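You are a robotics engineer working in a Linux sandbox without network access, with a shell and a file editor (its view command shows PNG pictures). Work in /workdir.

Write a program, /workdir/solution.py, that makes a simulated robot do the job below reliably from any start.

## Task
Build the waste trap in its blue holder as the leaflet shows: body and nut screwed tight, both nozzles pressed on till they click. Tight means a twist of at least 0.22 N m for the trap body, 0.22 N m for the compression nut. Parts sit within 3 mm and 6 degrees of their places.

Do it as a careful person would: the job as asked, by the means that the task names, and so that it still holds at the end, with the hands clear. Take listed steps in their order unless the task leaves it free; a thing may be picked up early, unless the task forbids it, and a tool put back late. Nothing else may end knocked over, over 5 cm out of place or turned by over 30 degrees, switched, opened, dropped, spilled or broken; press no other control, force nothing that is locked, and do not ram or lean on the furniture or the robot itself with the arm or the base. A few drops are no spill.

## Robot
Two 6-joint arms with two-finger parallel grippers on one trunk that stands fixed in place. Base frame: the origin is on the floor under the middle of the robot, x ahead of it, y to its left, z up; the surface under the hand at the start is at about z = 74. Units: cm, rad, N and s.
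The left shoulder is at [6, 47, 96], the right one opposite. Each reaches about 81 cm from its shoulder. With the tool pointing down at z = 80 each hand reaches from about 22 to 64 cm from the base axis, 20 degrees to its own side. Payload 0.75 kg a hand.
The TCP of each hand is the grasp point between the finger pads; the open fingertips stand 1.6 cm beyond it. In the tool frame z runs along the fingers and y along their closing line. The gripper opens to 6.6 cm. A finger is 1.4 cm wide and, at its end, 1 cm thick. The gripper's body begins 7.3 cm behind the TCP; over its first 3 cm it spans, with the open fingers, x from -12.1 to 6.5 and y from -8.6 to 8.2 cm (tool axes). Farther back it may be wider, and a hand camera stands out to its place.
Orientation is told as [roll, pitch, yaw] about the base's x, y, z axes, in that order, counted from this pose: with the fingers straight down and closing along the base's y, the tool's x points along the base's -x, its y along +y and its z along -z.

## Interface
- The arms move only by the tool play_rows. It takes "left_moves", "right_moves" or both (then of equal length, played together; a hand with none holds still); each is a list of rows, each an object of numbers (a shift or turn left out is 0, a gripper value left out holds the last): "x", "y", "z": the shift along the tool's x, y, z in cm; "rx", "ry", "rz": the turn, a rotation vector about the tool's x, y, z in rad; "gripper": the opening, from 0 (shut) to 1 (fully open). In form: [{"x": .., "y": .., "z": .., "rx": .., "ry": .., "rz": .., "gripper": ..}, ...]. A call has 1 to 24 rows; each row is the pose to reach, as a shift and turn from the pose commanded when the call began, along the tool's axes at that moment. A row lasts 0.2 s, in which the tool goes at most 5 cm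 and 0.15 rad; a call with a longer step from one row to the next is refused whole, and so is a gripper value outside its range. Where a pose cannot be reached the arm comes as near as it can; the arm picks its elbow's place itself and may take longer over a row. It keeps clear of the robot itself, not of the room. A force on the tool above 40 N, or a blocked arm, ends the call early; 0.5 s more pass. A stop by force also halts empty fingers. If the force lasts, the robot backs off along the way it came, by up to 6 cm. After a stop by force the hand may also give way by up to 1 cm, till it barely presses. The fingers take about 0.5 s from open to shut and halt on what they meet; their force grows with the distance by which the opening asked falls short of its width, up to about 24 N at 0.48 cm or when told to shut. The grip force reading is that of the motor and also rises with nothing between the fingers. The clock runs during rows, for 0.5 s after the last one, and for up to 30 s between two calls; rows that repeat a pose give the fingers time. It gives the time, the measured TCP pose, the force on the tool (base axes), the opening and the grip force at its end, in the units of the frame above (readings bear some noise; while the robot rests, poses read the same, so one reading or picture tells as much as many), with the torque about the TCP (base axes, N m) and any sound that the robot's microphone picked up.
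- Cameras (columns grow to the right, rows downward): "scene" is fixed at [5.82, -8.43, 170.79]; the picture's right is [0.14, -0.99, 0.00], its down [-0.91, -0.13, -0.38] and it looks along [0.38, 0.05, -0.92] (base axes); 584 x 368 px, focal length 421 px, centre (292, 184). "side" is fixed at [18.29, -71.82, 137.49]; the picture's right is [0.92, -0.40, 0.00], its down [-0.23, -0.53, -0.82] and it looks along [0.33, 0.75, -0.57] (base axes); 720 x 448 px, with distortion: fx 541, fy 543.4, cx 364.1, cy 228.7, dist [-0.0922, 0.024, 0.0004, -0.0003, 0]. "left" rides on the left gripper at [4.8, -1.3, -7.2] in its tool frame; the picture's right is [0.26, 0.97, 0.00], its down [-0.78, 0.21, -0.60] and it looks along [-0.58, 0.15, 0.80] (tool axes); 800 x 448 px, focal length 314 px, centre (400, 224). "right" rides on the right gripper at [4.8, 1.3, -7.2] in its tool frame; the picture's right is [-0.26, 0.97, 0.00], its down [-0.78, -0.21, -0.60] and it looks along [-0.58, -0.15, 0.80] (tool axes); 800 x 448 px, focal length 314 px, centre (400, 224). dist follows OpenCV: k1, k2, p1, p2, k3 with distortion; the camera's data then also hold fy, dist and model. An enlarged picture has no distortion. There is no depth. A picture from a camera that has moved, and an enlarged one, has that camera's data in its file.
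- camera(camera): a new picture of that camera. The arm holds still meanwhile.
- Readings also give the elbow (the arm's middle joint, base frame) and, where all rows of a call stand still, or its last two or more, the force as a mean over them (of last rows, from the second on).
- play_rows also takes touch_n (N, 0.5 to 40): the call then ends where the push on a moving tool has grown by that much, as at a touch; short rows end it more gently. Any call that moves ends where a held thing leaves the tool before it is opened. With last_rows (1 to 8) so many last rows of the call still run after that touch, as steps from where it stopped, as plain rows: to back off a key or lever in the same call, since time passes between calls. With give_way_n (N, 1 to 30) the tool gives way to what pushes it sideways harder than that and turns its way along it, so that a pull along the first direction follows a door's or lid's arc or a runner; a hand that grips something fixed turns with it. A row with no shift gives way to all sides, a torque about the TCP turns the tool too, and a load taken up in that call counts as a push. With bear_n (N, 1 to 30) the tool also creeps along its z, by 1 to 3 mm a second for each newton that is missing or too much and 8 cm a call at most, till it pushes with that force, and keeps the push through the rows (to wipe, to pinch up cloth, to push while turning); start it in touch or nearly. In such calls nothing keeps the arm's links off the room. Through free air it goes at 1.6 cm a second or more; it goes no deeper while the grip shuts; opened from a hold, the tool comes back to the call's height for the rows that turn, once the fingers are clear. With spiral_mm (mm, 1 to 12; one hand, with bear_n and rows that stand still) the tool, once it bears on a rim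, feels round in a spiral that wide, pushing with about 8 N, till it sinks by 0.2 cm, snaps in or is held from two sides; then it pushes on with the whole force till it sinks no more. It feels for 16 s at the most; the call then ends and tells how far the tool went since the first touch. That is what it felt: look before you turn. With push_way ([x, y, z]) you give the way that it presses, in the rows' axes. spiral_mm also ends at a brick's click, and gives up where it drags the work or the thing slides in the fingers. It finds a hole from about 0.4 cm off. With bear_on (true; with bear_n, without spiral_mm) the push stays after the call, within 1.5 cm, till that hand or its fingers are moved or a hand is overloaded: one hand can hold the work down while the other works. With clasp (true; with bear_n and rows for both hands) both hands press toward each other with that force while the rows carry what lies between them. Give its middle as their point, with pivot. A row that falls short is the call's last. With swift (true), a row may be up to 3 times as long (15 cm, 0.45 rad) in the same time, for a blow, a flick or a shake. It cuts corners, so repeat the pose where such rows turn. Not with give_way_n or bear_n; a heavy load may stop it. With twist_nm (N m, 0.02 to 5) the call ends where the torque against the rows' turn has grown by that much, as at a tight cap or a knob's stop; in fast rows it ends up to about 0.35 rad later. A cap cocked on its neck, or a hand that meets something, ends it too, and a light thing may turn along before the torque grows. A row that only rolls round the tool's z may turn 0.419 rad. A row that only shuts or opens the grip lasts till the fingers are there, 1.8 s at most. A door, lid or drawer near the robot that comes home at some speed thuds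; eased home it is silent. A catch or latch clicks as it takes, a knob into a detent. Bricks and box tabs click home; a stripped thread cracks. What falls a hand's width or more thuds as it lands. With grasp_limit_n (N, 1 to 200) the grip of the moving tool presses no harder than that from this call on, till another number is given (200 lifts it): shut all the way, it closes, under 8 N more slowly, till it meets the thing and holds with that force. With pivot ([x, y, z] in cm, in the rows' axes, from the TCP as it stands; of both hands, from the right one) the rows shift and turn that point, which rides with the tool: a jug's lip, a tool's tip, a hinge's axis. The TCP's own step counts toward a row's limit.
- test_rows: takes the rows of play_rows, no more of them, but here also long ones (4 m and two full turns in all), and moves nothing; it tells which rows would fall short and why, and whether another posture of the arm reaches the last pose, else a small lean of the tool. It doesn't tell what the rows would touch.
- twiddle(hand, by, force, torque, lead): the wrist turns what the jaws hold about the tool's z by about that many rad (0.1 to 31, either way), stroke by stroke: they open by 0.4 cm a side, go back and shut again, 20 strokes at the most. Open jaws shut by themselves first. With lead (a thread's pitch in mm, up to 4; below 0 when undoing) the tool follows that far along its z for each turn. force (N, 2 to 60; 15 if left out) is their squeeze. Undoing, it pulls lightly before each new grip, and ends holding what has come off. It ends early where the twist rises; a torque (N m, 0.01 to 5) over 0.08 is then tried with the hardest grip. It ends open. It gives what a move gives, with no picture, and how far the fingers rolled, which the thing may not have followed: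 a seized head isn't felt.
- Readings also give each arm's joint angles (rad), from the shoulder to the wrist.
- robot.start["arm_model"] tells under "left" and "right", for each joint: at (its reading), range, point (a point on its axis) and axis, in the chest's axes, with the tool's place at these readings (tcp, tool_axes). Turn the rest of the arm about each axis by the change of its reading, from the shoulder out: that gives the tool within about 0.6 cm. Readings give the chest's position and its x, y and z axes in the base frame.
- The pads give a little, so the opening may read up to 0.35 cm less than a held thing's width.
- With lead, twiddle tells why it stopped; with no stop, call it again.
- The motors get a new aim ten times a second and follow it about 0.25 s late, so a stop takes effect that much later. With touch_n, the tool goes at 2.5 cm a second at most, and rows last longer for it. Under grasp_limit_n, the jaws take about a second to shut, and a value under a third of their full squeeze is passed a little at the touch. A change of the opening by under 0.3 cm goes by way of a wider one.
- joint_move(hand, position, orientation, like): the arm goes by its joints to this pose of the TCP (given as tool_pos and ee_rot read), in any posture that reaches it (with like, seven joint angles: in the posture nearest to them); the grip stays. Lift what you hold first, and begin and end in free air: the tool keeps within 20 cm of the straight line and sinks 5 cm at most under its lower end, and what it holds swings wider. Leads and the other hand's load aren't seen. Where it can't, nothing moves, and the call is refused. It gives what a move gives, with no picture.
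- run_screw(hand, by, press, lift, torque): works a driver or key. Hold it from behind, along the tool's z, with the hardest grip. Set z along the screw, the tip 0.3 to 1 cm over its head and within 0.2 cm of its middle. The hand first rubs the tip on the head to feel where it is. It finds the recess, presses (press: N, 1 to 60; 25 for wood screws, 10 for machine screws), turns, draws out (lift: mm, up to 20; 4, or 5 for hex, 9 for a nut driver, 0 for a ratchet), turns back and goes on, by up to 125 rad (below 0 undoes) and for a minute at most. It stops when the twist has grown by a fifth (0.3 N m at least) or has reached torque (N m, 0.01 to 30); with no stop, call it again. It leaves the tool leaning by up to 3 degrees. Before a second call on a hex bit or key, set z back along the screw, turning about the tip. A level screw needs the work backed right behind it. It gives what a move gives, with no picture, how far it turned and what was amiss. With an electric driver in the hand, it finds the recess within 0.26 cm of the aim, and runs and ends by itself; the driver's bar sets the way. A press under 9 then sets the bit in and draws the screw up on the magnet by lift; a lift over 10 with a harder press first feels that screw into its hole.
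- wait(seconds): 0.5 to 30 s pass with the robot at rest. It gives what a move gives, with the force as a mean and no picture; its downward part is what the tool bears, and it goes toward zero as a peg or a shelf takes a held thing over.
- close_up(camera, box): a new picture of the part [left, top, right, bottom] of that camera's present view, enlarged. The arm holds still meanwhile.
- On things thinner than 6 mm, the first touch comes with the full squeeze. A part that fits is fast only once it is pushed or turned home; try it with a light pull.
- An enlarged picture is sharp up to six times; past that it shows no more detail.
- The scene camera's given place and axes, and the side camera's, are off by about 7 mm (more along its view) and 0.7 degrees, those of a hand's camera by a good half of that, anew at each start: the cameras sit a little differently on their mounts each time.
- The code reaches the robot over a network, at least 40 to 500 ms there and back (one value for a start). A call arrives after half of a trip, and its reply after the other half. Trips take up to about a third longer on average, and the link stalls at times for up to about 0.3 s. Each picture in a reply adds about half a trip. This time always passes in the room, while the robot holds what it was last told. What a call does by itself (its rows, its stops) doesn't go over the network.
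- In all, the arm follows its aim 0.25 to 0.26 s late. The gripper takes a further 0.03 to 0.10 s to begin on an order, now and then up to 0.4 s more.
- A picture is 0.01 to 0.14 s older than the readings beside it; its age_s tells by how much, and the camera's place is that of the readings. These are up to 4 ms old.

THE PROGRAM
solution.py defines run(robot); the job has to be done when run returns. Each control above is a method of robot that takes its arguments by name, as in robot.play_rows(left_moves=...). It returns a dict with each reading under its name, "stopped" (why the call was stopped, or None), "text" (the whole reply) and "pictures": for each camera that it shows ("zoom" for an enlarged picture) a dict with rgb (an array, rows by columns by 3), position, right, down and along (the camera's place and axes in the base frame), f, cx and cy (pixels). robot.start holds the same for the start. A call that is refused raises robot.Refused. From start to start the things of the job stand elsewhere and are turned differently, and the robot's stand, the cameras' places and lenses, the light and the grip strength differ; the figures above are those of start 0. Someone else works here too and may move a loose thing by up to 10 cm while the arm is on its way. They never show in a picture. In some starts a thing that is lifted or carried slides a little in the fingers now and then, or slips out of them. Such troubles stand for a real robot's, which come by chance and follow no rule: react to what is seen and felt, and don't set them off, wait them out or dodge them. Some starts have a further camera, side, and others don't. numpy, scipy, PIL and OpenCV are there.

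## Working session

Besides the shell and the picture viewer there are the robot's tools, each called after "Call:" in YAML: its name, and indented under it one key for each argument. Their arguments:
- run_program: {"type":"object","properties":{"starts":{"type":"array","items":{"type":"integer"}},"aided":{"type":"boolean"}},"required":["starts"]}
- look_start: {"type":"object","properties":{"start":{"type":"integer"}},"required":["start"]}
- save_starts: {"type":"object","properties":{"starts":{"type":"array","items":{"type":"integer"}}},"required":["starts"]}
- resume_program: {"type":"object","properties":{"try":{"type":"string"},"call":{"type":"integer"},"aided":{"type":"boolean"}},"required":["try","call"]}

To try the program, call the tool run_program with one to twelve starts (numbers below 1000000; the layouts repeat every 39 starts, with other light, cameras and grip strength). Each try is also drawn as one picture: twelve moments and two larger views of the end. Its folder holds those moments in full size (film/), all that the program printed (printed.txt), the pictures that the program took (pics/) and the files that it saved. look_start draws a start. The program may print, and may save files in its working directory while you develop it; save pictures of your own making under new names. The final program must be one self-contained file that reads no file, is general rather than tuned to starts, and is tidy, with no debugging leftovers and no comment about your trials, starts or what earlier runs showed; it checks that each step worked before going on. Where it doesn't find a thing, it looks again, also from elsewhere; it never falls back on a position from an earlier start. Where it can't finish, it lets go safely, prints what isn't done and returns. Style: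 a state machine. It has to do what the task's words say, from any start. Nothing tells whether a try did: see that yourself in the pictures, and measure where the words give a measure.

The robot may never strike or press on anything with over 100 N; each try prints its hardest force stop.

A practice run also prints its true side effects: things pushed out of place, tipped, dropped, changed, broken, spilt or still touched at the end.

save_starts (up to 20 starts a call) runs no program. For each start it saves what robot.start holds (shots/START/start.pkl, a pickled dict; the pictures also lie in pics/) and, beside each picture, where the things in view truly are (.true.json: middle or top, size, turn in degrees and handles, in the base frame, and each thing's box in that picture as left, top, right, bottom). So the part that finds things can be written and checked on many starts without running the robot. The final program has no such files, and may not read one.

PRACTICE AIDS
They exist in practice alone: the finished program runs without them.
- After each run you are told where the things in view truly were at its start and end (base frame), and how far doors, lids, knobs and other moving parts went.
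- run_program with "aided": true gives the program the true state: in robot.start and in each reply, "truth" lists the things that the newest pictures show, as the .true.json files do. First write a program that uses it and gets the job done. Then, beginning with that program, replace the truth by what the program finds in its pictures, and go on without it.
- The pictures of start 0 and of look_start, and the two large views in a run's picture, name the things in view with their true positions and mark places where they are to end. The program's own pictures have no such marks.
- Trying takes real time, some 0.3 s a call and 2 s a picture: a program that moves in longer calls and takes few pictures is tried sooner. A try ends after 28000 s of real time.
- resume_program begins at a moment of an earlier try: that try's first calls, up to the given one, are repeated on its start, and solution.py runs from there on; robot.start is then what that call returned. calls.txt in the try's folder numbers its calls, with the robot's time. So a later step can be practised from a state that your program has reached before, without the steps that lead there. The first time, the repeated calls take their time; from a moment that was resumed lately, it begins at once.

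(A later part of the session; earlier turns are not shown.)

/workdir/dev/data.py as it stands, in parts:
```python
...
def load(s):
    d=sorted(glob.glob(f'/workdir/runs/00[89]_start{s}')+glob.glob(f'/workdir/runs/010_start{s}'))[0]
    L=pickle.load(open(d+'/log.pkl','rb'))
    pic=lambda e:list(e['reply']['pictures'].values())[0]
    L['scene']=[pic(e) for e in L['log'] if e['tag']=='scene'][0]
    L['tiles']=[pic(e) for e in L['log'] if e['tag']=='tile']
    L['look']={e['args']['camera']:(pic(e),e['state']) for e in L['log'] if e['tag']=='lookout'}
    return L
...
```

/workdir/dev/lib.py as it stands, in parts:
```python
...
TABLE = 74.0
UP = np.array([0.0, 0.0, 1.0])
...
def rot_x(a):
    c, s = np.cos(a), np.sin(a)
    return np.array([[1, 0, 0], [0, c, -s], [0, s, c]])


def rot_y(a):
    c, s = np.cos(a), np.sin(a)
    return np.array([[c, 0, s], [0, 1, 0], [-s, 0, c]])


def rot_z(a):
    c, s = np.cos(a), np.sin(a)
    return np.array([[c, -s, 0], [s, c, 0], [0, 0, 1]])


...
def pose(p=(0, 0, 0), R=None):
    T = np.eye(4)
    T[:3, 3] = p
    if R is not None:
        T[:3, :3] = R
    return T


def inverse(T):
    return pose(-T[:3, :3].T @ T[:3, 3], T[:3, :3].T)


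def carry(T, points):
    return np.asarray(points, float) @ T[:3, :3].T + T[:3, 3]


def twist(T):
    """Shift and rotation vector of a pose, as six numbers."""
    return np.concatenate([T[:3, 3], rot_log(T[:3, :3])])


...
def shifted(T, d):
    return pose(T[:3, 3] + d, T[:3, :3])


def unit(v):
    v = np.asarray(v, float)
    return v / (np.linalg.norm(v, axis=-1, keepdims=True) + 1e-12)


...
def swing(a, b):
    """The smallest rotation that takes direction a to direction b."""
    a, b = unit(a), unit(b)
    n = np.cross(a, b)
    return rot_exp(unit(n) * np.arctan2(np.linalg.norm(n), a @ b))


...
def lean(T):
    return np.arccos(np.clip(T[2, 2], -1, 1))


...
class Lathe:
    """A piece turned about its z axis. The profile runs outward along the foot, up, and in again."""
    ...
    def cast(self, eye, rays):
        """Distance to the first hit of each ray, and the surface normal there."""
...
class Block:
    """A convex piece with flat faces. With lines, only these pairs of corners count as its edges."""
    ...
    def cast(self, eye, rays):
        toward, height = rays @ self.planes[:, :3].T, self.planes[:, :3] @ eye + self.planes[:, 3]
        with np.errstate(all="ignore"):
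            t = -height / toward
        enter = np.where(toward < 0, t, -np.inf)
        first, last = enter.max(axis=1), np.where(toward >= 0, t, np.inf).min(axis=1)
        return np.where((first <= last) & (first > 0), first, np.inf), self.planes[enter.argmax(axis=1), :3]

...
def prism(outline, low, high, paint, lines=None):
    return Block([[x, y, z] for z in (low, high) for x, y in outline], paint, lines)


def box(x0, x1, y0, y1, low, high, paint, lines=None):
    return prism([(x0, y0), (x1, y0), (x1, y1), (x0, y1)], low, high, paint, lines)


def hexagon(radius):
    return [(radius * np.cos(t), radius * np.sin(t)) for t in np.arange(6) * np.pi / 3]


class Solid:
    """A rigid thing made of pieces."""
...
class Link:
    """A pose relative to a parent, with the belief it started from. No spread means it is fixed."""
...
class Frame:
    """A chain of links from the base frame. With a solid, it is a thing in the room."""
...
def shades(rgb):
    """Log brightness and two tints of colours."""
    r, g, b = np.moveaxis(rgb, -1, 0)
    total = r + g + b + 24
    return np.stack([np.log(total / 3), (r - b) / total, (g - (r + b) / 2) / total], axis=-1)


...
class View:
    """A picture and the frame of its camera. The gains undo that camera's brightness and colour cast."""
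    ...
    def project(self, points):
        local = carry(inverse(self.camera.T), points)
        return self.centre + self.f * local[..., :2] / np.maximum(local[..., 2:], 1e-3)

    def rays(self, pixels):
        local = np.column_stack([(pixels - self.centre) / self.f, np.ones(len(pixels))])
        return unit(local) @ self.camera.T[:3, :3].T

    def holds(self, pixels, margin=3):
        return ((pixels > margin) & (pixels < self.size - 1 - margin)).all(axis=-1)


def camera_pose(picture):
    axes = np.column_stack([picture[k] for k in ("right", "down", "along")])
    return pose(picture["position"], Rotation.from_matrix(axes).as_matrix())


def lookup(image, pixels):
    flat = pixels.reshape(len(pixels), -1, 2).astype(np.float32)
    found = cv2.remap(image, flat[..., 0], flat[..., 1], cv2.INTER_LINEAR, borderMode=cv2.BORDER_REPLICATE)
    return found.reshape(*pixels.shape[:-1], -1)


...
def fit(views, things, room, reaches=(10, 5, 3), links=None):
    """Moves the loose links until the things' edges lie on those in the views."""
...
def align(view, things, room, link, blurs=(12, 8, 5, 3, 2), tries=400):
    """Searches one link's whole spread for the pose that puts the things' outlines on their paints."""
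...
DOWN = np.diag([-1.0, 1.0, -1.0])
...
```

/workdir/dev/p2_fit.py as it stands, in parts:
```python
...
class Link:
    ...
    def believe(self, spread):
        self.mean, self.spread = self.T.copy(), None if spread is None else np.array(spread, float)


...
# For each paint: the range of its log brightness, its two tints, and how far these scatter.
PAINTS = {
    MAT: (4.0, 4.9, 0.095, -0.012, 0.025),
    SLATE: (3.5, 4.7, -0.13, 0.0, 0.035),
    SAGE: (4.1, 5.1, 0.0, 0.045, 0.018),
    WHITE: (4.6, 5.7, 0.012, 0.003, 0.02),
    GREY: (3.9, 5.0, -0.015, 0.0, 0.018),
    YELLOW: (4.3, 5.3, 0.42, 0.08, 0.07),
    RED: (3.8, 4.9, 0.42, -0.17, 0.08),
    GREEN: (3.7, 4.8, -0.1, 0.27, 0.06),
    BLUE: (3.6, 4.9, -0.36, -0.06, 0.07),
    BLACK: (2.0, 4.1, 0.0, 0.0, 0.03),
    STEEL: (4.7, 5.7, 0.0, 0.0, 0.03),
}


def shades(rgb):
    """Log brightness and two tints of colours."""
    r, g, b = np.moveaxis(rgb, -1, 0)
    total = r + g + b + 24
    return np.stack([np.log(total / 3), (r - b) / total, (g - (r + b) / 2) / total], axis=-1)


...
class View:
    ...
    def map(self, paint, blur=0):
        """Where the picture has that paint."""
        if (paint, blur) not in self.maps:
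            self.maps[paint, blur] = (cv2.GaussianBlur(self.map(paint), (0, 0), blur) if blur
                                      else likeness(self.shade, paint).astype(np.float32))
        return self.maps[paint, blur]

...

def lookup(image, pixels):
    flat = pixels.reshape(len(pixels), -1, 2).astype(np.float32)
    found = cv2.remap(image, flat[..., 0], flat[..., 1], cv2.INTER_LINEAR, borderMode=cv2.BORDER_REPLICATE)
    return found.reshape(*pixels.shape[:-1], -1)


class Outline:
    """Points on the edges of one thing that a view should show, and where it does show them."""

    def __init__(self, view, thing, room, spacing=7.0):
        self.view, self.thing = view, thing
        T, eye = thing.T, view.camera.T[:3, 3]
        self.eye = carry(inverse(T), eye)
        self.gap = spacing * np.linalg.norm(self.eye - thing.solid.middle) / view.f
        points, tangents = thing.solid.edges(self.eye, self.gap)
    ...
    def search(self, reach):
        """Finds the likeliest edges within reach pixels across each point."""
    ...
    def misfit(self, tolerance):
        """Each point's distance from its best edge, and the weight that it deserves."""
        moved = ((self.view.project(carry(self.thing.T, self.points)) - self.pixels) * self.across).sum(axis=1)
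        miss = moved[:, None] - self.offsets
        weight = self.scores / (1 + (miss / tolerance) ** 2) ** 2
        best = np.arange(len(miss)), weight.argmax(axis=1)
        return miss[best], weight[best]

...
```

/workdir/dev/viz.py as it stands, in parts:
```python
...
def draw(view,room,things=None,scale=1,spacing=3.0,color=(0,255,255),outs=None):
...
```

View /tmp/m.png

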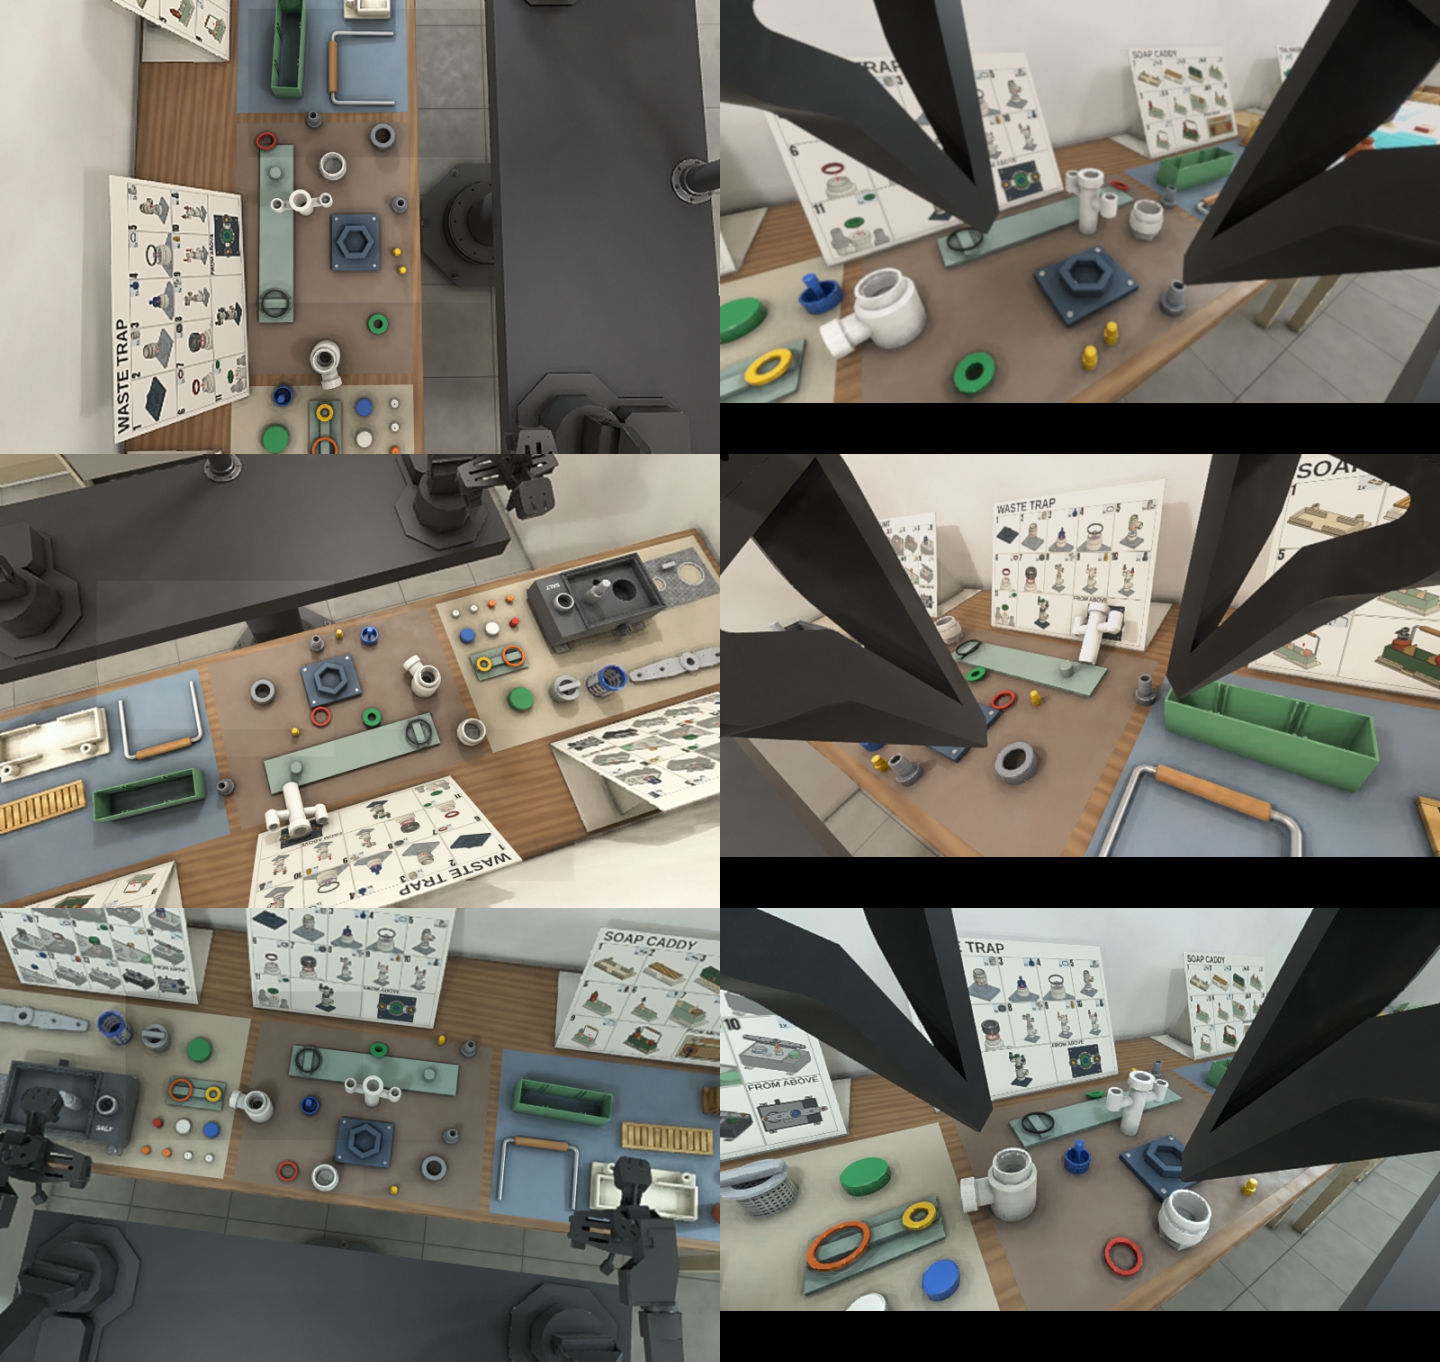

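```bash
cd /workdir/dev; cat > p4_shapes.py <<'E'
# ---------------------------------------------------------------- the things of the job, z = 0 at the foot

def turned(paint, *profile, at=None):
    return Lathe(profile, paint, at)


def holder_shape():
    wall = [(3.92, 1.2), (3.92, 2.82), (2.8, 2.82), (2.61, 2.65), (2.61, 1.2)]
    sides = [Block([(*hexagon(r)[j], z) for r, z in wall for j in (k - 1, k)], SLATE) for k in range(6)]
    screws = [turned(STEEL, (0, 1.1), (0.3, 1.1), (0.3, 1.42), (0, 1.42), at=pose((x, y, 0)))
              for x in (-4, 4) for y in (-5, 5)]
    return Solid(box(-4.98, 4.98, -5.97, 5.97, 0, 1.2, SLATE), *sides, *screws)


def body_shape():
    shell = turned(WHITE, (2.9, 0), (2.9, 5.77), (2.2, 5.77), (2.2, 7.8), (1.89, 7.8), (1.64, 7.35),
                   (1.64, 5.5), (2.5, 5.5), (2.5, 0))
    outlet = turned(WHITE, (0, 2.51), (1.6, 2.51), (1.6, 4.52), (1.95, 4.52), (1.95, 6), (1.33, 6), (1.33, 3),
                    (0, 3), at=pose((0, 0, 3.48), rot_y(np.pi / 2)))
    return Solid(shell, outlet)


def pipe_shape():
    tube = turned(WHITE, (1.28, 0), (1.6, 0), (1.6, 10.03), (2.1, 10.03), (2.1, 11.5), (1.28, 11.5))
    sockets = [turned(WHITE, (0, 6.4), (1.255, 6.4), (1.255, 9.5), (0.86, 9.5), (0.86, 8), (0, 8),
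                      at=pose((side * 4.8, 0, 0))) for side in (-1, 1)]
    arms = [turned(WHITE, (0, 1.36), (0.91, 1.36), (0.91, 3.9), (0, 3.9),
                   at=pose((0, 0, 7), rot_y(side * np.pi / 2))) for side in (-1, 1)]
    return Solid(tube, *sockets, *arms)


def finger_shape(side):
    """One finger in the tool frame, with y counted from its pad."""
    mirror = [1, side, 1]
    blade = [(0.87, -0.04, 1.6), (0.87, 0.16, 1.6), (-0.11, -0.04, 1.6), (-0.11, 0.16, 1.6),
             (1.78, 0.4, -3), (1.78, 2.18, -3), (-2.11, 0.51, -4), (-2.11, 2.2, -4)]
    root = [(1.8, 0.5, -3), (1.8, 2.3, -3), (-2.3, 0.6, -4), (-2.3, 2.3, -4),
            (-3.4, 0.8, -7.3), (-3.4, 2.4, -7.3), (2.2, 0.7, -7.3), (2.2, 2.4, -7.3)]
    knuckle = [(2 + 1.25 * np.cos(t), y, 1.25 * np.sin(t) - 5.6) for t in np.arange(10) * np.pi / 5
               for y in (0.55, 2.35)]
    return Solid(Block(np.multiply(blade, mirror), BLACK, [(1, 5), (0, 2), (2, 6)]),
                 Block(np.multiply(root, mirror), BLACK, []), Block(np.multiply(knuckle, mirror), BLACK, []))


FINGERS = {side: finger_shape(side) for side in (1, -1)}

SHAPES = {
    "holder": holder_shape(),
    "board": Solid(box(-3.6, 3.6, -19, 19, 0, 0.78, SAGE), box(-3.4, 3.4, 14.15, 15.9, 0.78, 1.58, SAGE),
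                   turned(SAGE, (0, 0.78), (1.21, 0.78), (1.21, 2.85), (0, 2.85), at=pose((0, -12.5, 0)))),
    "leaflet": Solid(Block([(x + back, y, z) for x, z in ((0, 0.1), (16.5, 26.4)) for y in (-21, 21)
                            for back in (0, 0.3)], WHITE)),
    "bottom": Solid(prism(hexagon(2.44), 0, 2.02, WHITE),
                    turned(WHITE, (0, 2.02), (2.82, 2.02), (2.82, 4.06), (2.44, 4.06), (2.44, 5.6), (2.11, 5.6),
                           (2.11, 2.48), (0, 2.48))),
    "catcher": Solid(turned(BLUE, (0, 0), (1.85, 0), (1.97, 0.15), (1.97, 2.28), (1.73, 2.28), (1.73, 0.2),
                            (0.355, 0.2), (0.355, 3.78), (0.65, 3.78), (0.65, 5), (0, 5))),
    "seal": Solid(turned(BLACK, (2.57, 0), (2.825, 0), (2.88, 0.055), (2.88, 0.445), (2.825, 0.5), (2.57, 0.5),
                         (2.515, 0.445), (2.515, 0.055))),
    "body": body_shape(),
    "cone": Solid(turned(RED, (1.65, 0), (1.72, 0), (1.87, 0.45), (2.145, 0.45), (2.145, 0.9), (1.68, 0.9))),
    "nut": Solid(turned(GREY, (2.3, 0), (2.64, 0), (2.64, 2.2), (1.78, 2.2), (1.64, 2.05), (1.64, 1.9),
                        (2.3, 1.9))),
    "pipe": pipe_shape(),
    "valve": Solid(turned(YELLOW, (0, 0), (0.69, 0), (0.8, 0.12), (0.8, 1.47), (0.6, 1.47), (0.6, 2.68),
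                          (0.48, 2.8), (0, 2.8))),
    "nozzle": Solid(turned(GREY, (1.3, 0), (1.62, 0), (1.62, 1.3), (1.02, 1.3), (1.05, 3.8), (0.9, 4.4),
                           (0.68, 4.4), (0.68, 1), (1.3, 1))),
    "washer": Solid(turned(GREEN, (0.95, 0), (1.2, 0), (1.2, 0.73), (1.99, 0.73), (1.99, 1.2), (0.95, 1.2))),
}


E
cat mk.sh; sh mk.sh
cat > tr.py <<'E'
# truth helpers (dev)
from lib import *
NAME={'trap bottom':'bottom','crumb catcher':'catcher','large seal':'seal','cone washer':'cone','inlet pipe':'pipe','check valve':'valve','inlet washer':'washer','trap body':'body','compression nut':'nut','hose nozzle':'nozzle','parts board':'board'}
def all_truth(L):
    T={}
    for r in [L['start']]+[e['reply'] for e in L['log']]:
        for t in r.get('truth',[]): T[t['name'],tuple(np.round(t['centre']))]=t
    return list(T.values())
def rpyT(st,h): return pose(st[h+'_tool_pos'],Rotation.from_euler('xyz',st[h+'_ee_rot']).as_matrix()@DOWN)
def mk(name,*links):
    f=Frame(*links,solid=SHAPES[name]); f.name=name; return f
def fingers(tool,op): 
    return [Frame(*tool,Link(pose((0,s*op/2,0))),solid=FINGERS[s]) for s in(1,-1)]
def truth_room(T,sxy=.04):
    room=[]
    for t in T:
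        n=NAME.get(t['name'])
        if not n or t['tilt']>2: continue
        c=np.array(t['centre']); yaw=np.radians(t['yaw'])
        if n in('board','bottom'): yaw+=np.pi/2
        R=rot_z(yaw); p=np.array([c[0],c[1],t['foot_top_z'][0]])
        if n=='body': p-=R@[1.55,0,0]
        room.append(mk(n,Link(pose(p,R),[sxy,sxy,.002 if n!='seal' else .05,1e-4,1e-4,.02])))
    return room
EYE={h:pose([4.82,-1.28*s,-7.2],Rotation.from_matrix([[.256*s,-.775,-.578],[.9667,.2055*s,.1527*s],[0,-.5977,.8017]]).as_matrix()) for h,s in(('left',1),('right',-1))}
E
cat > /tmp/h.py <<'E'
import sys,pickle,time; sys.path.insert(0,'/workdir/dev')
from tr import *; from data import *; from mont import mont; from viz import draw
np.set_printoptions(linewidth=200,suppress=True,precision=3)
S={}; ims=[]; keep=[]
def matgain(pic,cam,H):
    v=View(pic,cam); g=np.array([(H[0]+a,H[1]+b,74) for a in np.arange(-11,12,.7) for b in np.arange(-23,24,.7)])
    px=v.project(g); px=px[v.holds(px)]
    c=lookup(v.rgb,px[:,None])[:,0]; sh=shades(c); ok=(sh[:,1]>.03)&(sh[:,1]<.22)&(sh[:,0]>3.9)
    return np.median(c[ok],0),ok.sum()
for s in (0,1,6,9,12,14,15,19,20,21,22,23):
    L=load(s); T=all_truth(L); room=truth_room(T)
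    hub=[t for t in T if t['name']=='white jet']; hub=min(hub,key=lambda t:t['centre'][1])['centre']
    H=np.array([hub[0]+7.8,hub[1]-33.4]); room.append(mk('holder',Link(pose((*H,74)),[.1,.1,.002,1e-4,1e-4,.01])))
    l=Link(camera_pose(L['scene']),[.7]*3+[.012]*3); cam=Frame(l)
    m,_=matgain(L['scene'],cam,H); 
    v=View(L['scene'],cam,[112,94,80]/m); align(v,room,room,l,(4,3,2,1)); fit([v],room,room,(3,2),links=[l])
    vs=[]; out=f'{s} H{H} scene {m.round()} '
    for t in L['tiles']:
        m,n=matgain(t,cam,H)
        if n>100: vs.append(View(t,cam,[112,94,80]/m)); out+=f'{m.round()}'
    fit(vs,room,room,(5,3),links=[l]); fit(vs,room[-1:],room,(5,3),links=room[-1].links); rooms=[room]*len(vs); out+=f' dH {twist(inverse(room[-1].links[0].mean)@room[-1].T)[[0,1,5]].round(2)}'
    for h,(pic,st) in L['look'].items():
        lk=Link(rpyT(st,h),[.6]*3+[.05]*3); e=Link(EYE[h],[.3,.3,.4]+[.004]*3)
        v=View(pic,Frame(e)); r=fingers([],6.62); align(v,r,r,e); fit([v],r,r,(8,4,2))
        cam=Frame(lk,e); m,n=matgain(pic,cam,H); v=View(pic,cam,[112,94,80]/m); r=room+fingers([lk],6.62)
        align(v,room,r,lk); fit([v],room,r,links=[lk]); d=twist(inverse(lk.mean)@lk.T)
        out+=f'\n    {h} {m.round()} {d[:3].round(2)} {np.degrees(d[3:]).round(1)} eye {twist(inverse(e.mean)@e.T)[:3].round(2)}'; vs.append(v); rooms.append(r)
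    print(out)
    for v,r in zip(vs,rooms):
        px=np.mgrid[4:v.size[0]-4:3,4:v.size[1]-4:3].reshape(2,-1).T.astype(float)
        dep,nor,pa,ix=cast([(t.solid,t.T) for t in r],v.camera.T[:3,3],v.rays(px))
        pa2=pa.reshape(len(range(4,v.size[0]-4,3)),-1); core=(ndimage.minimum_filter(pa2,3)==ndimage.maximum_filter(pa2,3)).ravel()
        sh=lookup(v.shade,px[:,None])[:,0]
        for p in set(pa)-{0}:
            q=sh[(pa==p)&(core if p not in(YELLOW,RED) else True)]
            if len(q)>5: S.setdefault(p,[]).append(np.r_[np.percentile(q[:,0],[10,50,90]),np.percentile(q[:,1],[10,50,90]),np.percentile(q[:,2],[10,50,90]),v.f>320])
        v.maps={}
    keep.append((s,vs,rooms))
names='NOTHING MAT SLATE SAGE WHITE GREY YELLOW RED GREEN BLUE BLACK STEEL'.split()
for p,a in S.items():
    a=np.array(a)
    for k in(1,0):
        b=a[a[:,-1]==k][:,:-1]
        if len(b): print(names[p],'scene' if k else 'hand ',len(b),'med',np.median(b,0),'sd of med',b.std(0)[[1,4,7]])
for s,vs,rooms in keep:
    for v in vs: v.shade=None; v.rgb=v.rgb.astype(np.float16)
pickle.dump(keep,open('/tmp/keep.pkl','wb'))
E
python /tmp/h.py
```

```text
#!/bin/bash
cd /workdir/dev; cat p[0-9]*.py > lib.py
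0 H[41.5 -4. ] scene [113.  93.  77.] [107.  88.  72.][124. 102.  85.][99. 82. 67.][120. 100.  84.] dH [-0.01  0.01  0.  ]
    left [116.  97.  81.] [-0.18 -0.63 -0.21] [ 1.5 -2.4 -2.2] eye [ 0.19 -0.26 -0.24]
    right [112.  92.  76.] [-0.14  0.45 -0.36] [-1.7 -1.6  2.1] eye [0.17 0.01 0.1 ]Traceback (most recent call last):
  File "/tmp/h.py", line 33, in <module>
    sh=lookup(v.shade,px[:,None])[:,0]
       ~~~~~~^^^^^^^^^^^^^^^^^^^^
  File "/workdir/dev/lib.py", line 333, in lookup
    found = cv2.remap(image, flat[..., 0], flat[..., 1], cv2.INTER_LINEAR, borderMode=cv2.BORDER_REPLICATE)
cv2.error: OpenCV(4.12.0) /io/opencv/modules/imgproc/src/imgwarp.cpp:1713: error: (-215:Assertion failed) dst.cols < SHRT_MAX && dst.rows < SHRT_MAX && src.cols < SHRT_MAX && src.rows < SHRT_MAX in function 'remap'
```

```bash
cd /workdir/dev; python - <<'E'
s=open('p2_fit.py').read()
a=s.index('def lookup'); b=s.index('class Outline')
s=s[:a]+'''def lookup(image, pixels):
    """The image's values at any array of pixels, with the channels last."""
    count = pixels.size // 2
    flat = np.zeros((count // 256 + 1, 256, 2), np.float32)
    flat.reshape(-1, 2)[:count] = pixels.reshape(-1, 2)
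    found = cv2.remap(image, flat, None, cv2.INTER_LINEAR, borderMode=cv2.BORDER_REPLICATE)
    found = found.reshape(flat.size // 2, -1)
    return found[:count].reshape(*pixels.shape[:-1], found.shape[1])


'''+s[b:]
open('p2_fit.py','w').write(s)
E
sh mk.sh; time python /tmp/h.py
```

```text
0 H[41.5 -4. ] scene [113.  93.  77.] [107.  88.  72.][124. 102.  85.][99. 82. 67.][120. 100.  84.] dH [-0.01  0.01  0.  ]
    left [116.  97.  81.] [-0.18 -0.63 -0.21] [ 1.5 -2.4 -2.2] eye [ 0.19 -0.26 -0.24]
    right [112.  92.  76.] [-0.14  0.45 -0.36] [-1.7 -1.6  2.1] eye [0.17 0.01 0.1 ]
1 H[36.5  1. ] scene [126. 105.  83.] [110.  92.  72.][110.  92.  72.][114.  96.  75.] dH [-0.01 -0.    0.  ]
    left [133. 110.  88.] [-0.4   0.39  0.06] [-3.3  0.5  6. ] eye [-0.1  -0.01  0.05]
    right [135. 115.  93.] [ 0.15 -0.32 -0.04] [-1.   1.4  1. ] eye [ 0.31  0.01 -0.3 ]
6 H[41.5  6. ] scene [135. 114.  99.] [123. 104.  90.][128. 108.  95.][122. 103.  90.][142. 122. 108.] dH [0.   0.02 0.  ]
    left [114.  99.  87.] [-0.04 -0.03 -0.02] [-1.6 -0.5  3.4] eye [ 0.17 -0.04 -0.36]
    right [134. 113.  97.] [-0.52  0.89 -0.24] [ 0.5 -3.3  4. ] eye [-0.29  0.31  1.18]
9 H[41.5  6. ] scene [132. 109.  86.] [176. 151. 123.][143. 119.  93.][126. 104.  81.][131. 109.  87.][120.  99.  79.] dH [0.02 0.02 0.  ]
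    left [136. 113.  89.] [-0.04  0.03 -0.13] [ 1.2  0.1 -0.6] eye [-0.29  0.06 -0.74]
    right [122. 102.  80.] [-0.22 -0.05 -0.06] [ 1.   0.2 -3.3] eye [-0.32 -0.09  0.24]
12 H[41.5  6. ] scene [121. 101.  83.] [102.  85.  70.][132. 111.  91.][114.  95.  77.][123. 104.  86.] dH [ 0.01  0.01 -0.  ]
    left [135. 114.  92.] [-0.05 -0.04 -0.09] [-0.3  0.9 -2.1] eye [0.28 0.12 0.21]
    right [121. 102.  81.] [ 0.06  0.16 -0.16] [-1.7  0.2 -1. ] eye [ 0.2  -0.35 -0.43]
14 H[46.5 11. ] scene [125. 107.  92.] [112.  96.  83.][130. 111.  96.][124. 106.  92.] dH [-0.    0.01 -0.  ]
    left [118. 102.  88.] [-0.61 -0.14 -0.16] [-3.2 -1.6  3.3] eye [ 0.23 -0.09  0.37]
    right [149. 129. 111.] [ 0.2  -0.14  0.11] [-1.4  1.4  3.5] eye [-0.35  0.16 -0.02]
15 H[36.5  1. ] scene [127. 107.  91.] [138. 116.  99.][142. 122. 105.][110.  92.  77.][118. 101.  84.] dH [0.01 0.01 0.  ]
    left [140. 122. 106.] [ 0.34  0.32 -0.07] [1.4 1.9 0.5] eye [-0.01  0.23 -0.27]
    right [137. 120. 104.] [-0.02  0.07 -0.14] [-0.6 -0.3  6.7] eye [ 0.43  0.12 -0.25]
19 H[41.5  1. ] scene [120.  95.  74.] [109.  87.  67.][109.  86.  66.][115.  93.  72.][109.  86.  66.][119.  93.  72.][118.  94.  72.] dH [0. 0. 0.]
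    left [119.  95.  71.] [-0.06  0.04 -0.05] [-0.6  0.5  1.3] eye [-0.76  0.34 -0.53]
    right [99. 81. 62.] [-0.28  0.58 -0.26] [-1.  -2.1  6.7] eye [0.46 0.3  0.25]
20 H[36.5 -9. ] scene [142. 122. 105.] [134. 115.  98.][143. 122. 105.][129. 110.  95.][122. 104.  90.] dH [0.   0.01 0.  ]
    left [160. 138. 118.] [-0.14 -0.07 -0.25] [ 0.8  0.2 -1.4] eye [ 0.11 -0.   -0.31]
    right [162. 136. 112.] [-0.05 -0.37  0.08] [ 1.1  0.9 -6. ] eye [-0.01 -0.38  0.74]
21 H[41.5 -4. ] scene [105.  97.  86.] [94. 87. 77.][116. 107.  96.][104.  96.  86.][111. 103.  92.] dH [0. 0. 0.]
    left [123. 114. 103.] [-0.06 -0.41 -0.25] [ 1.1 -0.9  0.7] eye [ 0.04 -0.46  0.62]
    right [115. 102.  86.] [ 0.06 -0.36  0.02] [1.6 1.3 1.6] eye [-0.34 -0.07  0.37]
22 H[36.5 11. ] scene [135. 115.  96.] [124. 105.  89.][149. 128. 109.] dH [-0.   -0.01 -0.  ]
    left [134. 113.  95.] [0.07 0.44 0.14] [-1.2  1.6 -0.9] eye [-0.14  0.16  0.06]
    right [139. 117. 100.] [ 0.    0.37 -0.14] [-1.6 -0.9  2.7] eye [-0.31 -0.62  0.01]
23 H[36.5 11. ] scene [146. 125. 106.] [160. 139. 117.][152. 130. 109.][153. 133. 112.] dH [-0.01 -0.01  0.  ]
    left [140. 117.  95.] [-0.55 -0.49 -0.33] [-2.1 -3.   4.2] eye [-0.07  0.01 -0.29]
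    right [130. 108.  88.] [ 0.25  0.36 -0.49] [-5.4  0.1  2.7] eye [0.02 0.27 0.14]
SAGE scene 17 med [4.686 4.904 4.947 0.001 0.004 0.008 0.026 0.028 0.031] sd of med [0.12  0.003 0.002]
SAGE hand  16 med [4.678 4.921 4.979 0.002 0.006 0.012 0.025 0.027 0.03 ] sd of med [0.071 0.005 0.002]
WHITE scene 35 med [4.494 5.049 5.332 0.028 0.038 0.05  0.001 0.002 0.005] sd of med [0.156 0.006 0.001]
WHITE hand  24 med [ 4.618  5.044  5.259  0.025  0.038  0.049 -0.     0.002  0.004] sd of med [0.07  0.007 0.001]
GREY scene 28 med [ 4.168  4.687  4.889  0.001  0.008  0.021 -0.004 -0.002 -0.   ] sd of med [0.164 0.005 0.001]
GREY hand  23 med [ 4.152  4.54   4.919 -0.004  0.007  0.02  -0.005 -0.003 -0.001] sd of med [0.138 0.008 0.002]
RED scene 6 med [ 3.942  4.531  4.601  0.315  0.382  0.406 -0.164 -0.153 -0.118] sd of med [0.047 0.015 0.006]
RED hand  11 med [ 3.845  4.388  4.609  0.277  0.353  0.432 -0.172 -0.142 -0.102] sd of med [0.154 0.023 0.011]
BLUE scene 14 med [ 3.395  3.93   4.711 -0.385 -0.277 -0.213 -0.067 -0.051 -0.04 ] sd of med [0.144 0.036 0.005]
BLUE hand  15 med [ 3.61   3.965  4.461 -0.428 -0.316 -0.239 -0.079 -0.049 -0.035] sd of med [0.11  0.028 0.005]
SLATE scene 25 med [ 3.903  4.342  4.505 -0.09  -0.08  -0.068 -0.006 -0.002  0.001] sd of med [0.069 0.011 0.001]
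SLATE hand  24 med [ 3.883  4.353  4.541 -0.098 -0.085 -0.075 -0.006 -0.003  0.   ] sd of med [0.094 0.007 0.002]
YELLOW scene 20 med [4.41  4.745 5.005 0.272 0.365 0.424 0.042 0.078 0.09 ] sd of med [0.117 0.034 0.008]
YELLOW hand  23 med [4.351 4.607 4.991 0.259 0.355 0.444 0.04  0.071 0.091] sd of med [0.088 0.022 0.011]
GREEN scene 9 med [ 4.477  4.487  4.496 -0.087 -0.084 -0.08   0.223  0.231  0.234] sd of med [0.04  0.006 0.007]
GREEN hand  13 med [ 3.841  4.483  4.536 -0.089 -0.081 -0.07   0.203  0.228  0.26 ] sd of med [0.151 0.005 0.009]
BLACK hand  24 med [ 3.411  3.799  4.987  0.017  0.033  0.049 -0.003  0.001  0.006] sd of med [0.116 0.011 0.002]
numpy/_core/fromnumeric.py:3860: RuntimeWarning: Mean of empty slice.
  return _methods._mean(a, axis=axis, dtype=dtype,
numpy/_core/_methods.py:136: RuntimeWarning: invalid value encountered in divide
  ret = um.true_divide(

real	1m9.401s
user	1m7.956s
sys	0m1.302s
```

```bash
cd /workdir/dev; cat > /tmp/i.py <<'E'
import sys,pickle,time,glob,json; sys.path.insert(0,'/workdir/dev')
from tr import *; from data import *
names={}
for s in (0,1,6,9,12,14,15,19,20,21,22,23):
    L=load(s); T=all_truth(L)
    hub=min([t for t in T if t['name']=='white jet'],key=lambda t:t['centre'][1])['centre']; H=np.array([hub[0]+7.8,hub[1]-33.4,74])
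    for t in T:
        if t['name'] not in NAME or t['name']=='parts board': names.setdefault(t['name'],set()).add((tuple((t['centre']-H).round().astype(int).tolist()),tuple(t['size']),int(t['yaw'])))
for n,v in names.items(): print(n,len(v),sorted(v)[:12 if 'leaf' in n or 'board' in n else 1])
for d in ('003_start8','004_start8','005_start8'):
    print([t for t in all_truth(pickle.load(open(f'/workdir/runs/{d}/log.pkl','rb'))) if t['size'][0]>39])
E
python /tmp/i.py
```

```text
cloth rail 1 [((-2, -39, 1), (16.8, 1.8, 14.4), -90)]
white jet 2 [((-8, 33, 1), (1.6, 1.6, 1.3), -90)]
parts board 4 [((16, 1, 2), (38.0, 7.2, 3.0), -87), ((17, -2, 2), (38.0, 7.2, 3.0), -90), ((17, 0, 2), (38.0, 7.2, 3.0), -90), ((17, 2, 2), (38.0, 7.2, 3.0), -93)]
hub nut 1 [((-2, 34, 1), (3.3, 3.3, 1.8), -90)]
orange jet 2 [((-8, 43, 1), (1.6, 1.6, 1.6), -90)]
drain valve 1 [((-2, 46, 1), (1.8, 1.8, 2.2), -90)]
bearing washer 1 [((6, 35, 2), (3.4, 3.4, 0.6), -90)]
pump cover 1 [((-2, 40, 1), (3.2, 3.2, 1.6), -90)]
drip dish 1 [((-3, -62, 2), (22.6, 10.4, 3.6), -90)]
caddy frame 1 [((14, -42, 3), (20.0, 5.8, 6.0), -93)]
soap bottle 1 [((-6, -79, 6), (4.9, 4.9, 11.0), -90)]
[]
[{'name': 'leaflet', 'centre': [76.8, -3.0, 87.3], 'size': [42.0, 19.3, 26.5], 'yaw': -95.0, 'tilt': 0, 'foot_top_z': [74.0, 100.5]}]
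[]
```

```bash
cd /workdir/dev; python - <<'E'
s=open('p2_fit.py').read()
a=s.index('PAINTS = {'); b=s.index('def shades')
s=s[:a]+'''PAINTS = {
    MAT: (4.2, 4.8, 0.103, -0.006, 0.015),
    SLATE: (3.7, 4.7, -0.083, -0.003, 0.02),
    SAGE: (4.4, 5.1, 0.005, 0.028, 0.01),
    WHITE: (4.75, 5.6, 0.038, 0.002, 0.014),
    GREY: (4.1, 4.95, 0.007, -0.002, 0.013),
    YELLOW: (4.3, 5.2, 0.36, 0.073, 0.045),
    RED: (3.8, 4.8, 0.36, -0.14, 0.05),
    GREEN: (3.7, 4.7, -0.083, 0.225, 0.05),
    BLUE: (3.4, 4.8, -0.31, -0.05, 0.06),
    BLACK: (2.0, 4.0, 0.03, 0.003, 0.025),
    STEEL: (4.7, 5.7, 0.01, 0.0, 0.03),
}
MAT_COLOUR = np.array([112.0, 94.0, 80.0])


'''+s[b:]
open('p2_fit.py','w').write(s)
s=open('p4_shapes.py').read()
s=s.replace('''    "holder": holder_shape(),''','''    "holder": holder_shape(),
    "mat": Solid(box(-12, 22, -25, 25, -1, -0.5, MAT, [])),''')
open('p4_shapes.py','w').write(s)
E
cat > p5_find.py <<'E'
# ---------------------------------------------------------------- finding things in pictures

# The turn after which a thing looks the same again; round things have none.
PERIOD = {"holder": np.pi, "board": 2 * np.pi, "leaflet": 2 * np.pi, "bottom": np.pi / 3, "body": 2 * np.pi,
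          "pipe": np.pi}
FURNITURE = ("holder", "board", "leaflet")
RINGS = ("seal", "cone", "washer")


class Thing(Frame):
    """One thing of the job: loose on the table, riding in a hand, or built in."""

    def __init__(self, name, T, parents=()):
        self.name, self.link = name, Link(T)
        super().__init__(*parents, self.link, solid=SHAPES[name])
        self.paint = self.solid.pieces[0].paint

    def hang(self, parents):
        """Makes the thing ride with other links from now on, where it is."""
        self.link = Link(inverse(Frame(*parents).T) @ self.T)
        self.links = (*parents, self.link)

    @property
    def middle(self):
        return carry(self.T, self.solid.middle)

    def doubt(self, across, height, tilt, turn):
        """Sets how far a fit may move the thing from where it is now believed to be."""
        if lean(self.T) > 0.1:
            across = height = max(across, height)
            tilt = turn = max(tilt, turn)
        self.link.believe([across, across, height, tilt, tilt, turn if self.name in PERIOD else 1e-3])


def attitudes(name):
    """The orientations in which a thing may rest, each with a handicap for being unusual."""
    if name in FURNITURE:
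        turns = np.arange(-0.3, 0.31, 0.1)
        return [(rot_z(a + b), 0.0) for a in turns for b in ((0, np.pi) if name == "board" else (0,))]
    upright = [rot_z(a) for a in np.arange(0, PERIOD.get(name, 0.1), np.pi / 12)]
    tilts = [] if name in RINGS else [0.9, np.pi / 2] if name == "pipe" else [np.pi / 2]
    fallen = [rot_z(a) @ rot_x(tilt) for tilt in tilts for a in np.arange(20) * np.pi / 10]
    inverted = [] if name in ("seal", "catcher") else [R @ rot_x(np.pi) for R in upright]
    return [(R, 0.0) for R in upright] + [(R, 0.08) for R in fallen] + [(R, 0.15) for R in inverted]


def support_height(points, room):
    """The height of the table, or of the board or holder on it, under each point."""
    heights = np.full(len(points), TABLE)
    for thing in room:
        if thing.name in ("holder", "board"):
            local = carry(inverse(thing.T), points)
            for piece in thing.solid.pieces:
                low, high = piece.corners.min(axis=0), piece.corners.max(axis=0)
                over = ((local[:, :2] > low[:2]) & (local[:, :2] < high[:2])).all(axis=1)
                heights[over] = np.maximum(heights[over], TABLE + high[2])
    return heights


def dropped(name, T, room=()):
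    """The pose T moved up or down till the thing rests on what is under it."""
    points = carry(T, SHAPES[name].corners)
    return shifted(T, UP * (support_height(points, room) - points[:, 2]).max())


def cover(view, things):
    """The pixels that the things hide."""
    hidden = np.zeros(view.size[::-1], np.uint8)
    for thing in things:
        for piece in thing.solid.pieces:
            pixels = view.project(carry(thing.T, piece.corners)).clip(-1e4, 1e4)
            cv2.fillConvexPoly(hidden, cv2.convexHull(pixels.round().astype(np.int32)), 1)
    return hidden


def matches(view, name, low, high, others):
    """Scores the thing's silhouettes against its paint, patch by patch over a stretch of the table."""
    solid, eye = SHAPES[name], view.camera.T[:3, 3]
    paint, radius = solid.pieces[0].paint, np.linalg.norm(solid.corners - solid.middle, axis=1).max()
    image = view.map(paint) * (1 - cover(view, [thing for thing in others if thing.paint == paint]))
    step = max(radius / 18, 0.1)
    patch = max(0.15 * np.linalg.norm(eye - [*(low + high) / 2, TABLE]), 1.5 * radius)
    counts, half, found = np.ceil((high - low) / patch).astype(int), int(radius / step) + 4, []
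    for cell in np.ndindex(*counts):
        centre = np.array([*(low + (np.array(cell) + 0.5) * (high - low) / counts), TABLE + solid.middle[2]])
        if not view.holds(view.project(centre), -0.1 * view.f):
            continue
        axes, span = swing(UP, centre - eye), half + int(0.75 * patch / step)
        grid = centre + step * np.mgrid[-span:span + 1, -span:span + 1].transpose(1, 2, 0) @ axes.T[:2]
        pixels = view.project(grid)
        seen = lookup(image, pixels)[..., 0] * view.holds(pixels, 0)
        if (seen > 0.5).sum() * step ** 2 < 0.15 * radius ** 2:
            continue
        rays = unit(grid[span - half:span + half + 1, span - half:span + half + 1] - eye).reshape(-1, 3)
        for R, handicap in attitudes(name):
            T = pose(centre - R @ solid.middle, R)
            inside = np.uint8(cast([(solid, T)], eye, rays)[3] == 0).reshape(2 * half + 1, -1)
            around = cv2.dilate(inside, np.ones((7, 7), np.uint8)) - inside
            score = cv2.filter2D(seen, -1, inside / inside.sum() - around / around.sum())
            height = carry(dropped(name, T), solid.middle)[2]
            places = eye + (grid - eye) * ((height - eye[2]) / (grid[..., 2:] - eye[2]))
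            score[((places[..., :2] < low) | (places[..., :2] > high)).any(axis=-1)] = -1
            best = np.unravel_index(score[half:-half, half:-half].argmax(), (2 * (span - half) + 1,) * 2)
            best = best[0] + half, best[1] + half
            found.append((score[best] - handicap, handicap, pose(places[best] - R @ solid.middle, R)))
    return sorted(found, key=lambda match: -match[0])


def agreement(views, thing, room):
    """From 0 to 1: how much of the thing's outline the views bear out. Also how many points show."""
    weights = [np.zeros(0)]
    for view in views:
        if len(outline := Outline(view, thing, room, 4.0)):
            outline.search(3)
            weights.append(outline.misfit(2.5)[1])
    weights = np.concatenate(weights)
    return weights.sum() / (len(weights) + 3), len(weights)


def find(view, name, low, high, room, trials=5):
    """The likeliest thing of that name over a stretch of the table, and its merit from 0 to 1."""
    tried, results = [], []
    for score, handicap, T in matches(view, name, np.array(low, float), np.array(high, float), room):
        thing = Thing(name, T)
        if any(np.linalg.norm(thing.middle - middle) < 2.5 and T[:3, 2] @ R[:, 2] > 0.8
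               and (name != "board" or T[:3, 0] @ R[:, 0] > 0) for middle, R in tried):
            continue
        if len(tried) == trials or score < 0.12:
            break
        tried.append((thing.middle, T[:3, :3]))
        if name not in FURNITURE:
            ray, rise = thing.middle - view.camera.T[:3, 3], dropped(name, T, room)[2, 3] - T[2, 3]
            thing.link.T = shifted(T, ray * rise / ray[2])
        thing.doubt(1.0, *((0.01, 0.001) if name in FURNITURE else (0.2, 0.02)), 0.15)
        fit([view], [thing], room + [thing], (5, 3, 2), [thing.link])
        results.append(((score + agreement([view], thing, room + [thing])[0] - handicap) / 2, thing))
    return max(results, key=lambda result: result[0], default=(0.0, None))


def mosaic(whole, tiles):
    """A picture enlarged, with sharp tiles laid into it at its own brightness."""
    zoom = round(tiles[0]["f"] / whole["f"])
    rgb = cv2.resize(np.float32(whole["rgb"]), None, fx=zoom, fy=zoom, interpolation=cv2.INTER_CUBIC)
    joined = dict(whole, rgb=rgb, **{key: zoom * whole[key] for key in ("f", "cx", "cy")})
    for tile in tiles:
        k = joined["f"] / tile["f"]
        onto = np.array([[k, 0, joined["cx"] - 0.5 - k * (tile["cx"] - 0.5)],
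                         [0, k, joined["cy"] - 0.5 - k * (tile["cy"] - 0.5)]])
        laid = cv2.warpAffine(np.float32(tile["rgb"]), onto, rgb.shape[1::-1], borderValue=(-1e6,) * 3)
        there = laid[..., 0] >= 0
        rgb[there] = laid[there] * np.median((rgb[there] + 1) / (laid[there] + 1))
    return joined


def mat_colour(picture, camera, points):
    """The colour of the brown mat in a picture, from points that mostly lie on it."""
    view = View(picture, camera)
    pixels = view.project(points)
    colours = lookup(view.rgb, pixels[view.holds(pixels)])
    light, tint, _ = shades(colours).T
    return np.median(colours[(light > 4.1) & (tint > 0.03) & (tint < 0.2)], axis=0)


def spread_points(low, high, gap):
    return np.array([(x, y, TABLE) for x in np.arange(low[0], high[0], gap)
                     for y in np.arange(low[1], high[1], gap)])


E
sh mk.sh; cat > /tmp/j.py <<'E'
import sys,pickle,time; sys.path.insert(0,'/workdir/dev')
from tr import *; from data import load; from mont import mont; from viz import draw
np.set_printoptions(linewidth=200,suppress=True,precision=2)
ims=[]
for s in map(int,sys.argv[1:]):
    L=load(s); T=all_truth(L); t0=time.time()
    hub=min([t for t in T if t['name']=='white jet'],key=lambda t:t['centre'][1])['centre']; H=np.array([hub[0]+7.8,hub[1]-33.4,74])
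    pic=mosaic(L['scene'],L['tiles']); l=Link(camera_pose(pic),[.7]*3+[.012]*3); cam=Frame(l)
    v=View(pic,cam,MAT_COLOUR/mat_colour(pic,cam,spread_points((33,-14),(55,18),.7)))
    room=[]; out=f'{s}: '
    m,h=find(v,'holder',(26,-25),(60,25),room); room.append(h); c=h.T[:2,3]; off=h.T[:3,3]-H; out+=f'holder {m:.2f} {off[:2]} '
    for n in 'board leaflet pipe body bottom nut nozzle nozzle catcher seal cone washer valve valve'.split():
        lo,hi=(c+[-16,-40],c+[29,40]) if n!='leaflet' else (c+[26,-20],c+[42,20])
        m,t=find(v,n,lo,hi,room)
        if t is None: out+=f'{n} NONE '; continue
        room.append(t); out+=f'{n[:3]} {m:.2f}'
        if n!='leaflet':
            tt=[u for u in T if NAME.get(u['name'])==n]
            if tt:
                u=min(tt,key=lambda u:np.linalg.norm(u['centre']-t.middle+off)); e=t.middle-off-u['centre']
                out+=f'/{np.linalg.norm(e):.1f}'+('!!' if np.linalg.norm(e)>1.2 else '')
                if abs(np.degrees(lean(t.T))-u['tilt'])>5: out+=f"(T{np.degrees(lean(t.T)):.0f}vs{u['tilt']})"
        out+=' '
    print(out,f'{time.time()-t0:.0f}s',flush=True)
    im=draw(v,room,spacing=4); px=v.project(np.array([(c[0]+a,c[1]+b,74) for a in(-16,50) for b in(-40,40)])); lo=px.min(0).clip(0).astype(int); hi=px.max(0).astype(int)
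    im=im[lo[1]:hi[1],lo[0]:hi[0]]; im=np.rot90(im).copy() if im.shape[0]>im.shape[1] else im; cv2.imwrite(f'/tmp/det{s}.png',cv2.resize(im,None,fx=760/im.shape[1],fy=760/im.shape[1],interpolation=cv2.INTER_AREA))
E
export OMP_NUM_THREADS=1 OPENBLAS_NUM_THREADS=1; python /tmp/j.py 0 1 6 9 12 14 > /tmp/o1 2>&1 & python /tmp/j.py 15 19 20 21 22 23 > /tmp/o2 2>&1; wait; cat /tmp/o1 /tmp/o2
```

```text
0: holder 0.72 [-0.67  0.66] boa 0.64/0.4 lea 0.69 pip 0.43/0.6 bod 0.72/0.4 bot 0.64/0.2 nut 0.77/0.2 noz 0.67/0.2 noz 0.62/0.2 cat 0.63/0.5 sea 0.67/0.3 con 0.64/0.5 was 0.73/0.6 val 0.64/0.3 val 0.62/0.2  56s
1: holder 0.75 [-0.83 -0.38] boa 0.66 lea 0.37 pip 0.58/0.2 bod 0.74/0.1 bot 0.63/0.0 nut 0.76/0.1 noz 0.65/0.2 noz 0.60/0.2 cat 0.71/0.0 sea 0.64/0.1 con 0.43/0.4(T0vs22) was 0.84/0.1 val 0.64/0.1 val 0.58/0.2  48s
6: holder 0.66 [ 0.73 -0.18] boa 0.55/0.7 lea 0.48 pip 0.63/0.4 bod 0.60/0.5 bot 0.53/0.4 nut 0.75/0.3 noz 0.70/0.3 noz 0.62/0.5 cat 0.65/0.7 sea 0.64/1.4!! con 0.45/0.7(T0vs19) was 0.77/0.4 val 0.70/0.1 val 0.68/0.5  52s
/workdir/dev/lib.py:287: RuntimeWarning: invalid value encountered in log
  return np.stack([np.log(total / 3), (r - b) / total, (g - (r + b) / 2) / total], axis=-1)
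9: holder 0.67 [ 2.21 -0.28] boa 0.29/18.4!! lea nan pip 0.56/0.9 bod 0.57/0.3 bot 0.53/0.3 nut 0.68/0.3 noz 0.61/0.2 noz 0.19/12.5!! cat 0.51/0.5 sea 0.68/0.9 con 0.79/0.1 was 0.65/0.6(T0vs24) val 0.62/0.3 val 0.55/0.4  51s
12: holder 0.75 [-0.74 -0.51] boa 0.69 lea 0.59 pip 0.72/0.2 bod 0.76/0.1 bot 0.67/0.1 nut 0.73/0.1 noz 0.66/0.1 noz 0.66/0.0 cat 0.68/0.2 sea 0.70/0.1 con 0.39/0.4(T0vs18) was 0.75/0.1 val 0.68/0.1 val 0.61/0.1  55s
14: holder 0.81 [0.3  0.38] boa 0.68/0.1 lea 0.35 pip 0.64/0.0 bod 0.76/0.1 bot 0.60/0.1 nut 0.71/0.0 noz 0.63/0.0 noz 0.60/0.1 cat 0.55/0.0 sea 0.68/0.0 con 0.56/0.4(T0vs19) was 0.87/0.0 val 0.68/0.0 val 0.70/0.1  50s
15: holder 0.67 [-1.62 -1.83] boa 0.59/0.5 lea 0.34 pip 0.67/0.9 bod 0.64/0.3 bot 0.65/0.2 nut 0.78/0.3 noz 0.67/0.2 noz 0.67/0.3 cat 0.63/0.1 sea 0.66/0.4 con 0.62/0.6 was 0.73/0.3 val 0.67/0.3 val 0.66/0.5  52s
/workdir/dev/lib.py:287: RuntimeWarning: invalid value encountered in log
  return np.stack([np.log(total / 3), (r - b) / total, (g - (r + b) / 2) / total], axis=-1)
19: holder 0.64 [-0.03 -0.81] boa 0.53 lea 0.52 pip 0.68/0.6 bod 0.62/0.4 bot 0.62/0.2 nut 0.66/0.8 noz 0.64/0.2 noz 0.50/1.0 cat 0.67/0.3 sea 0.65/0.5 con 0.65/0.6 was 0.69/0.4(T0vs13) val 0.72/0.4 val 0.70/0.3  51s
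20: holder 0.74 [-0.03 -0.09] boa 0.55 lea 0.61 pip 0.72/0.3 bod 0.68/0.1 bot 0.67/0.0 nut 0.76/0.1 noz 0.66/0.1 noz 0.65/0.1 cat 0.61/0.2 sea 0.66/0.8 con 0.69/0.1 was 0.74/0.1 val 0.69/0.1 val 0.67/0.2  50s
21: holder 0.74 [-1.33  0.97] boa 0.62/0.3 lea 0.50 pip 0.65/0.1 bod 0.67/0.3 bot 0.62/0.1 nut 0.76/0.2 noz 0.68/0.2 noz 0.64/0.3 cat 0.63/0.2 sea 0.66/0.2 con 0.77/0.2 was 0.51/0.8(T0vs24) val 0.71/0.2 val 0.62/0.2  55s
22: holder 0.76 [ 1.59 -0.76] boa 0.70/0.4 lea 0.55 pip 0.55/0.2 bod 0.71/0.4 bot 0.58/0.1 nut 0.79/0.4 noz 0.68/0.2 noz 0.67/0.3 cat 0.63/0.2 sea 0.71/0.3 con 0.69/0.4(T0vs6) was 0.83/0.3 val 0.65/0.1 val 0.62/0.2(T177vs0)  53s
23: holder 0.65 [ 0.35 -0.52] boa 0.74/0.1 lea 0.37 pip 0.30/37.4!!(T0vs54) bod 0.29/44.0!! bot 0.51/0.5 nut 0.71/0.2 noz 0.55/0.1 noz 0.51/0.4 cat 0.31/22.8!! sea 0.69/0.3 con 0.76/0.2 was 0.79/0.1 val 0.59/0.2 val 0.34/33.5!!  63s
```

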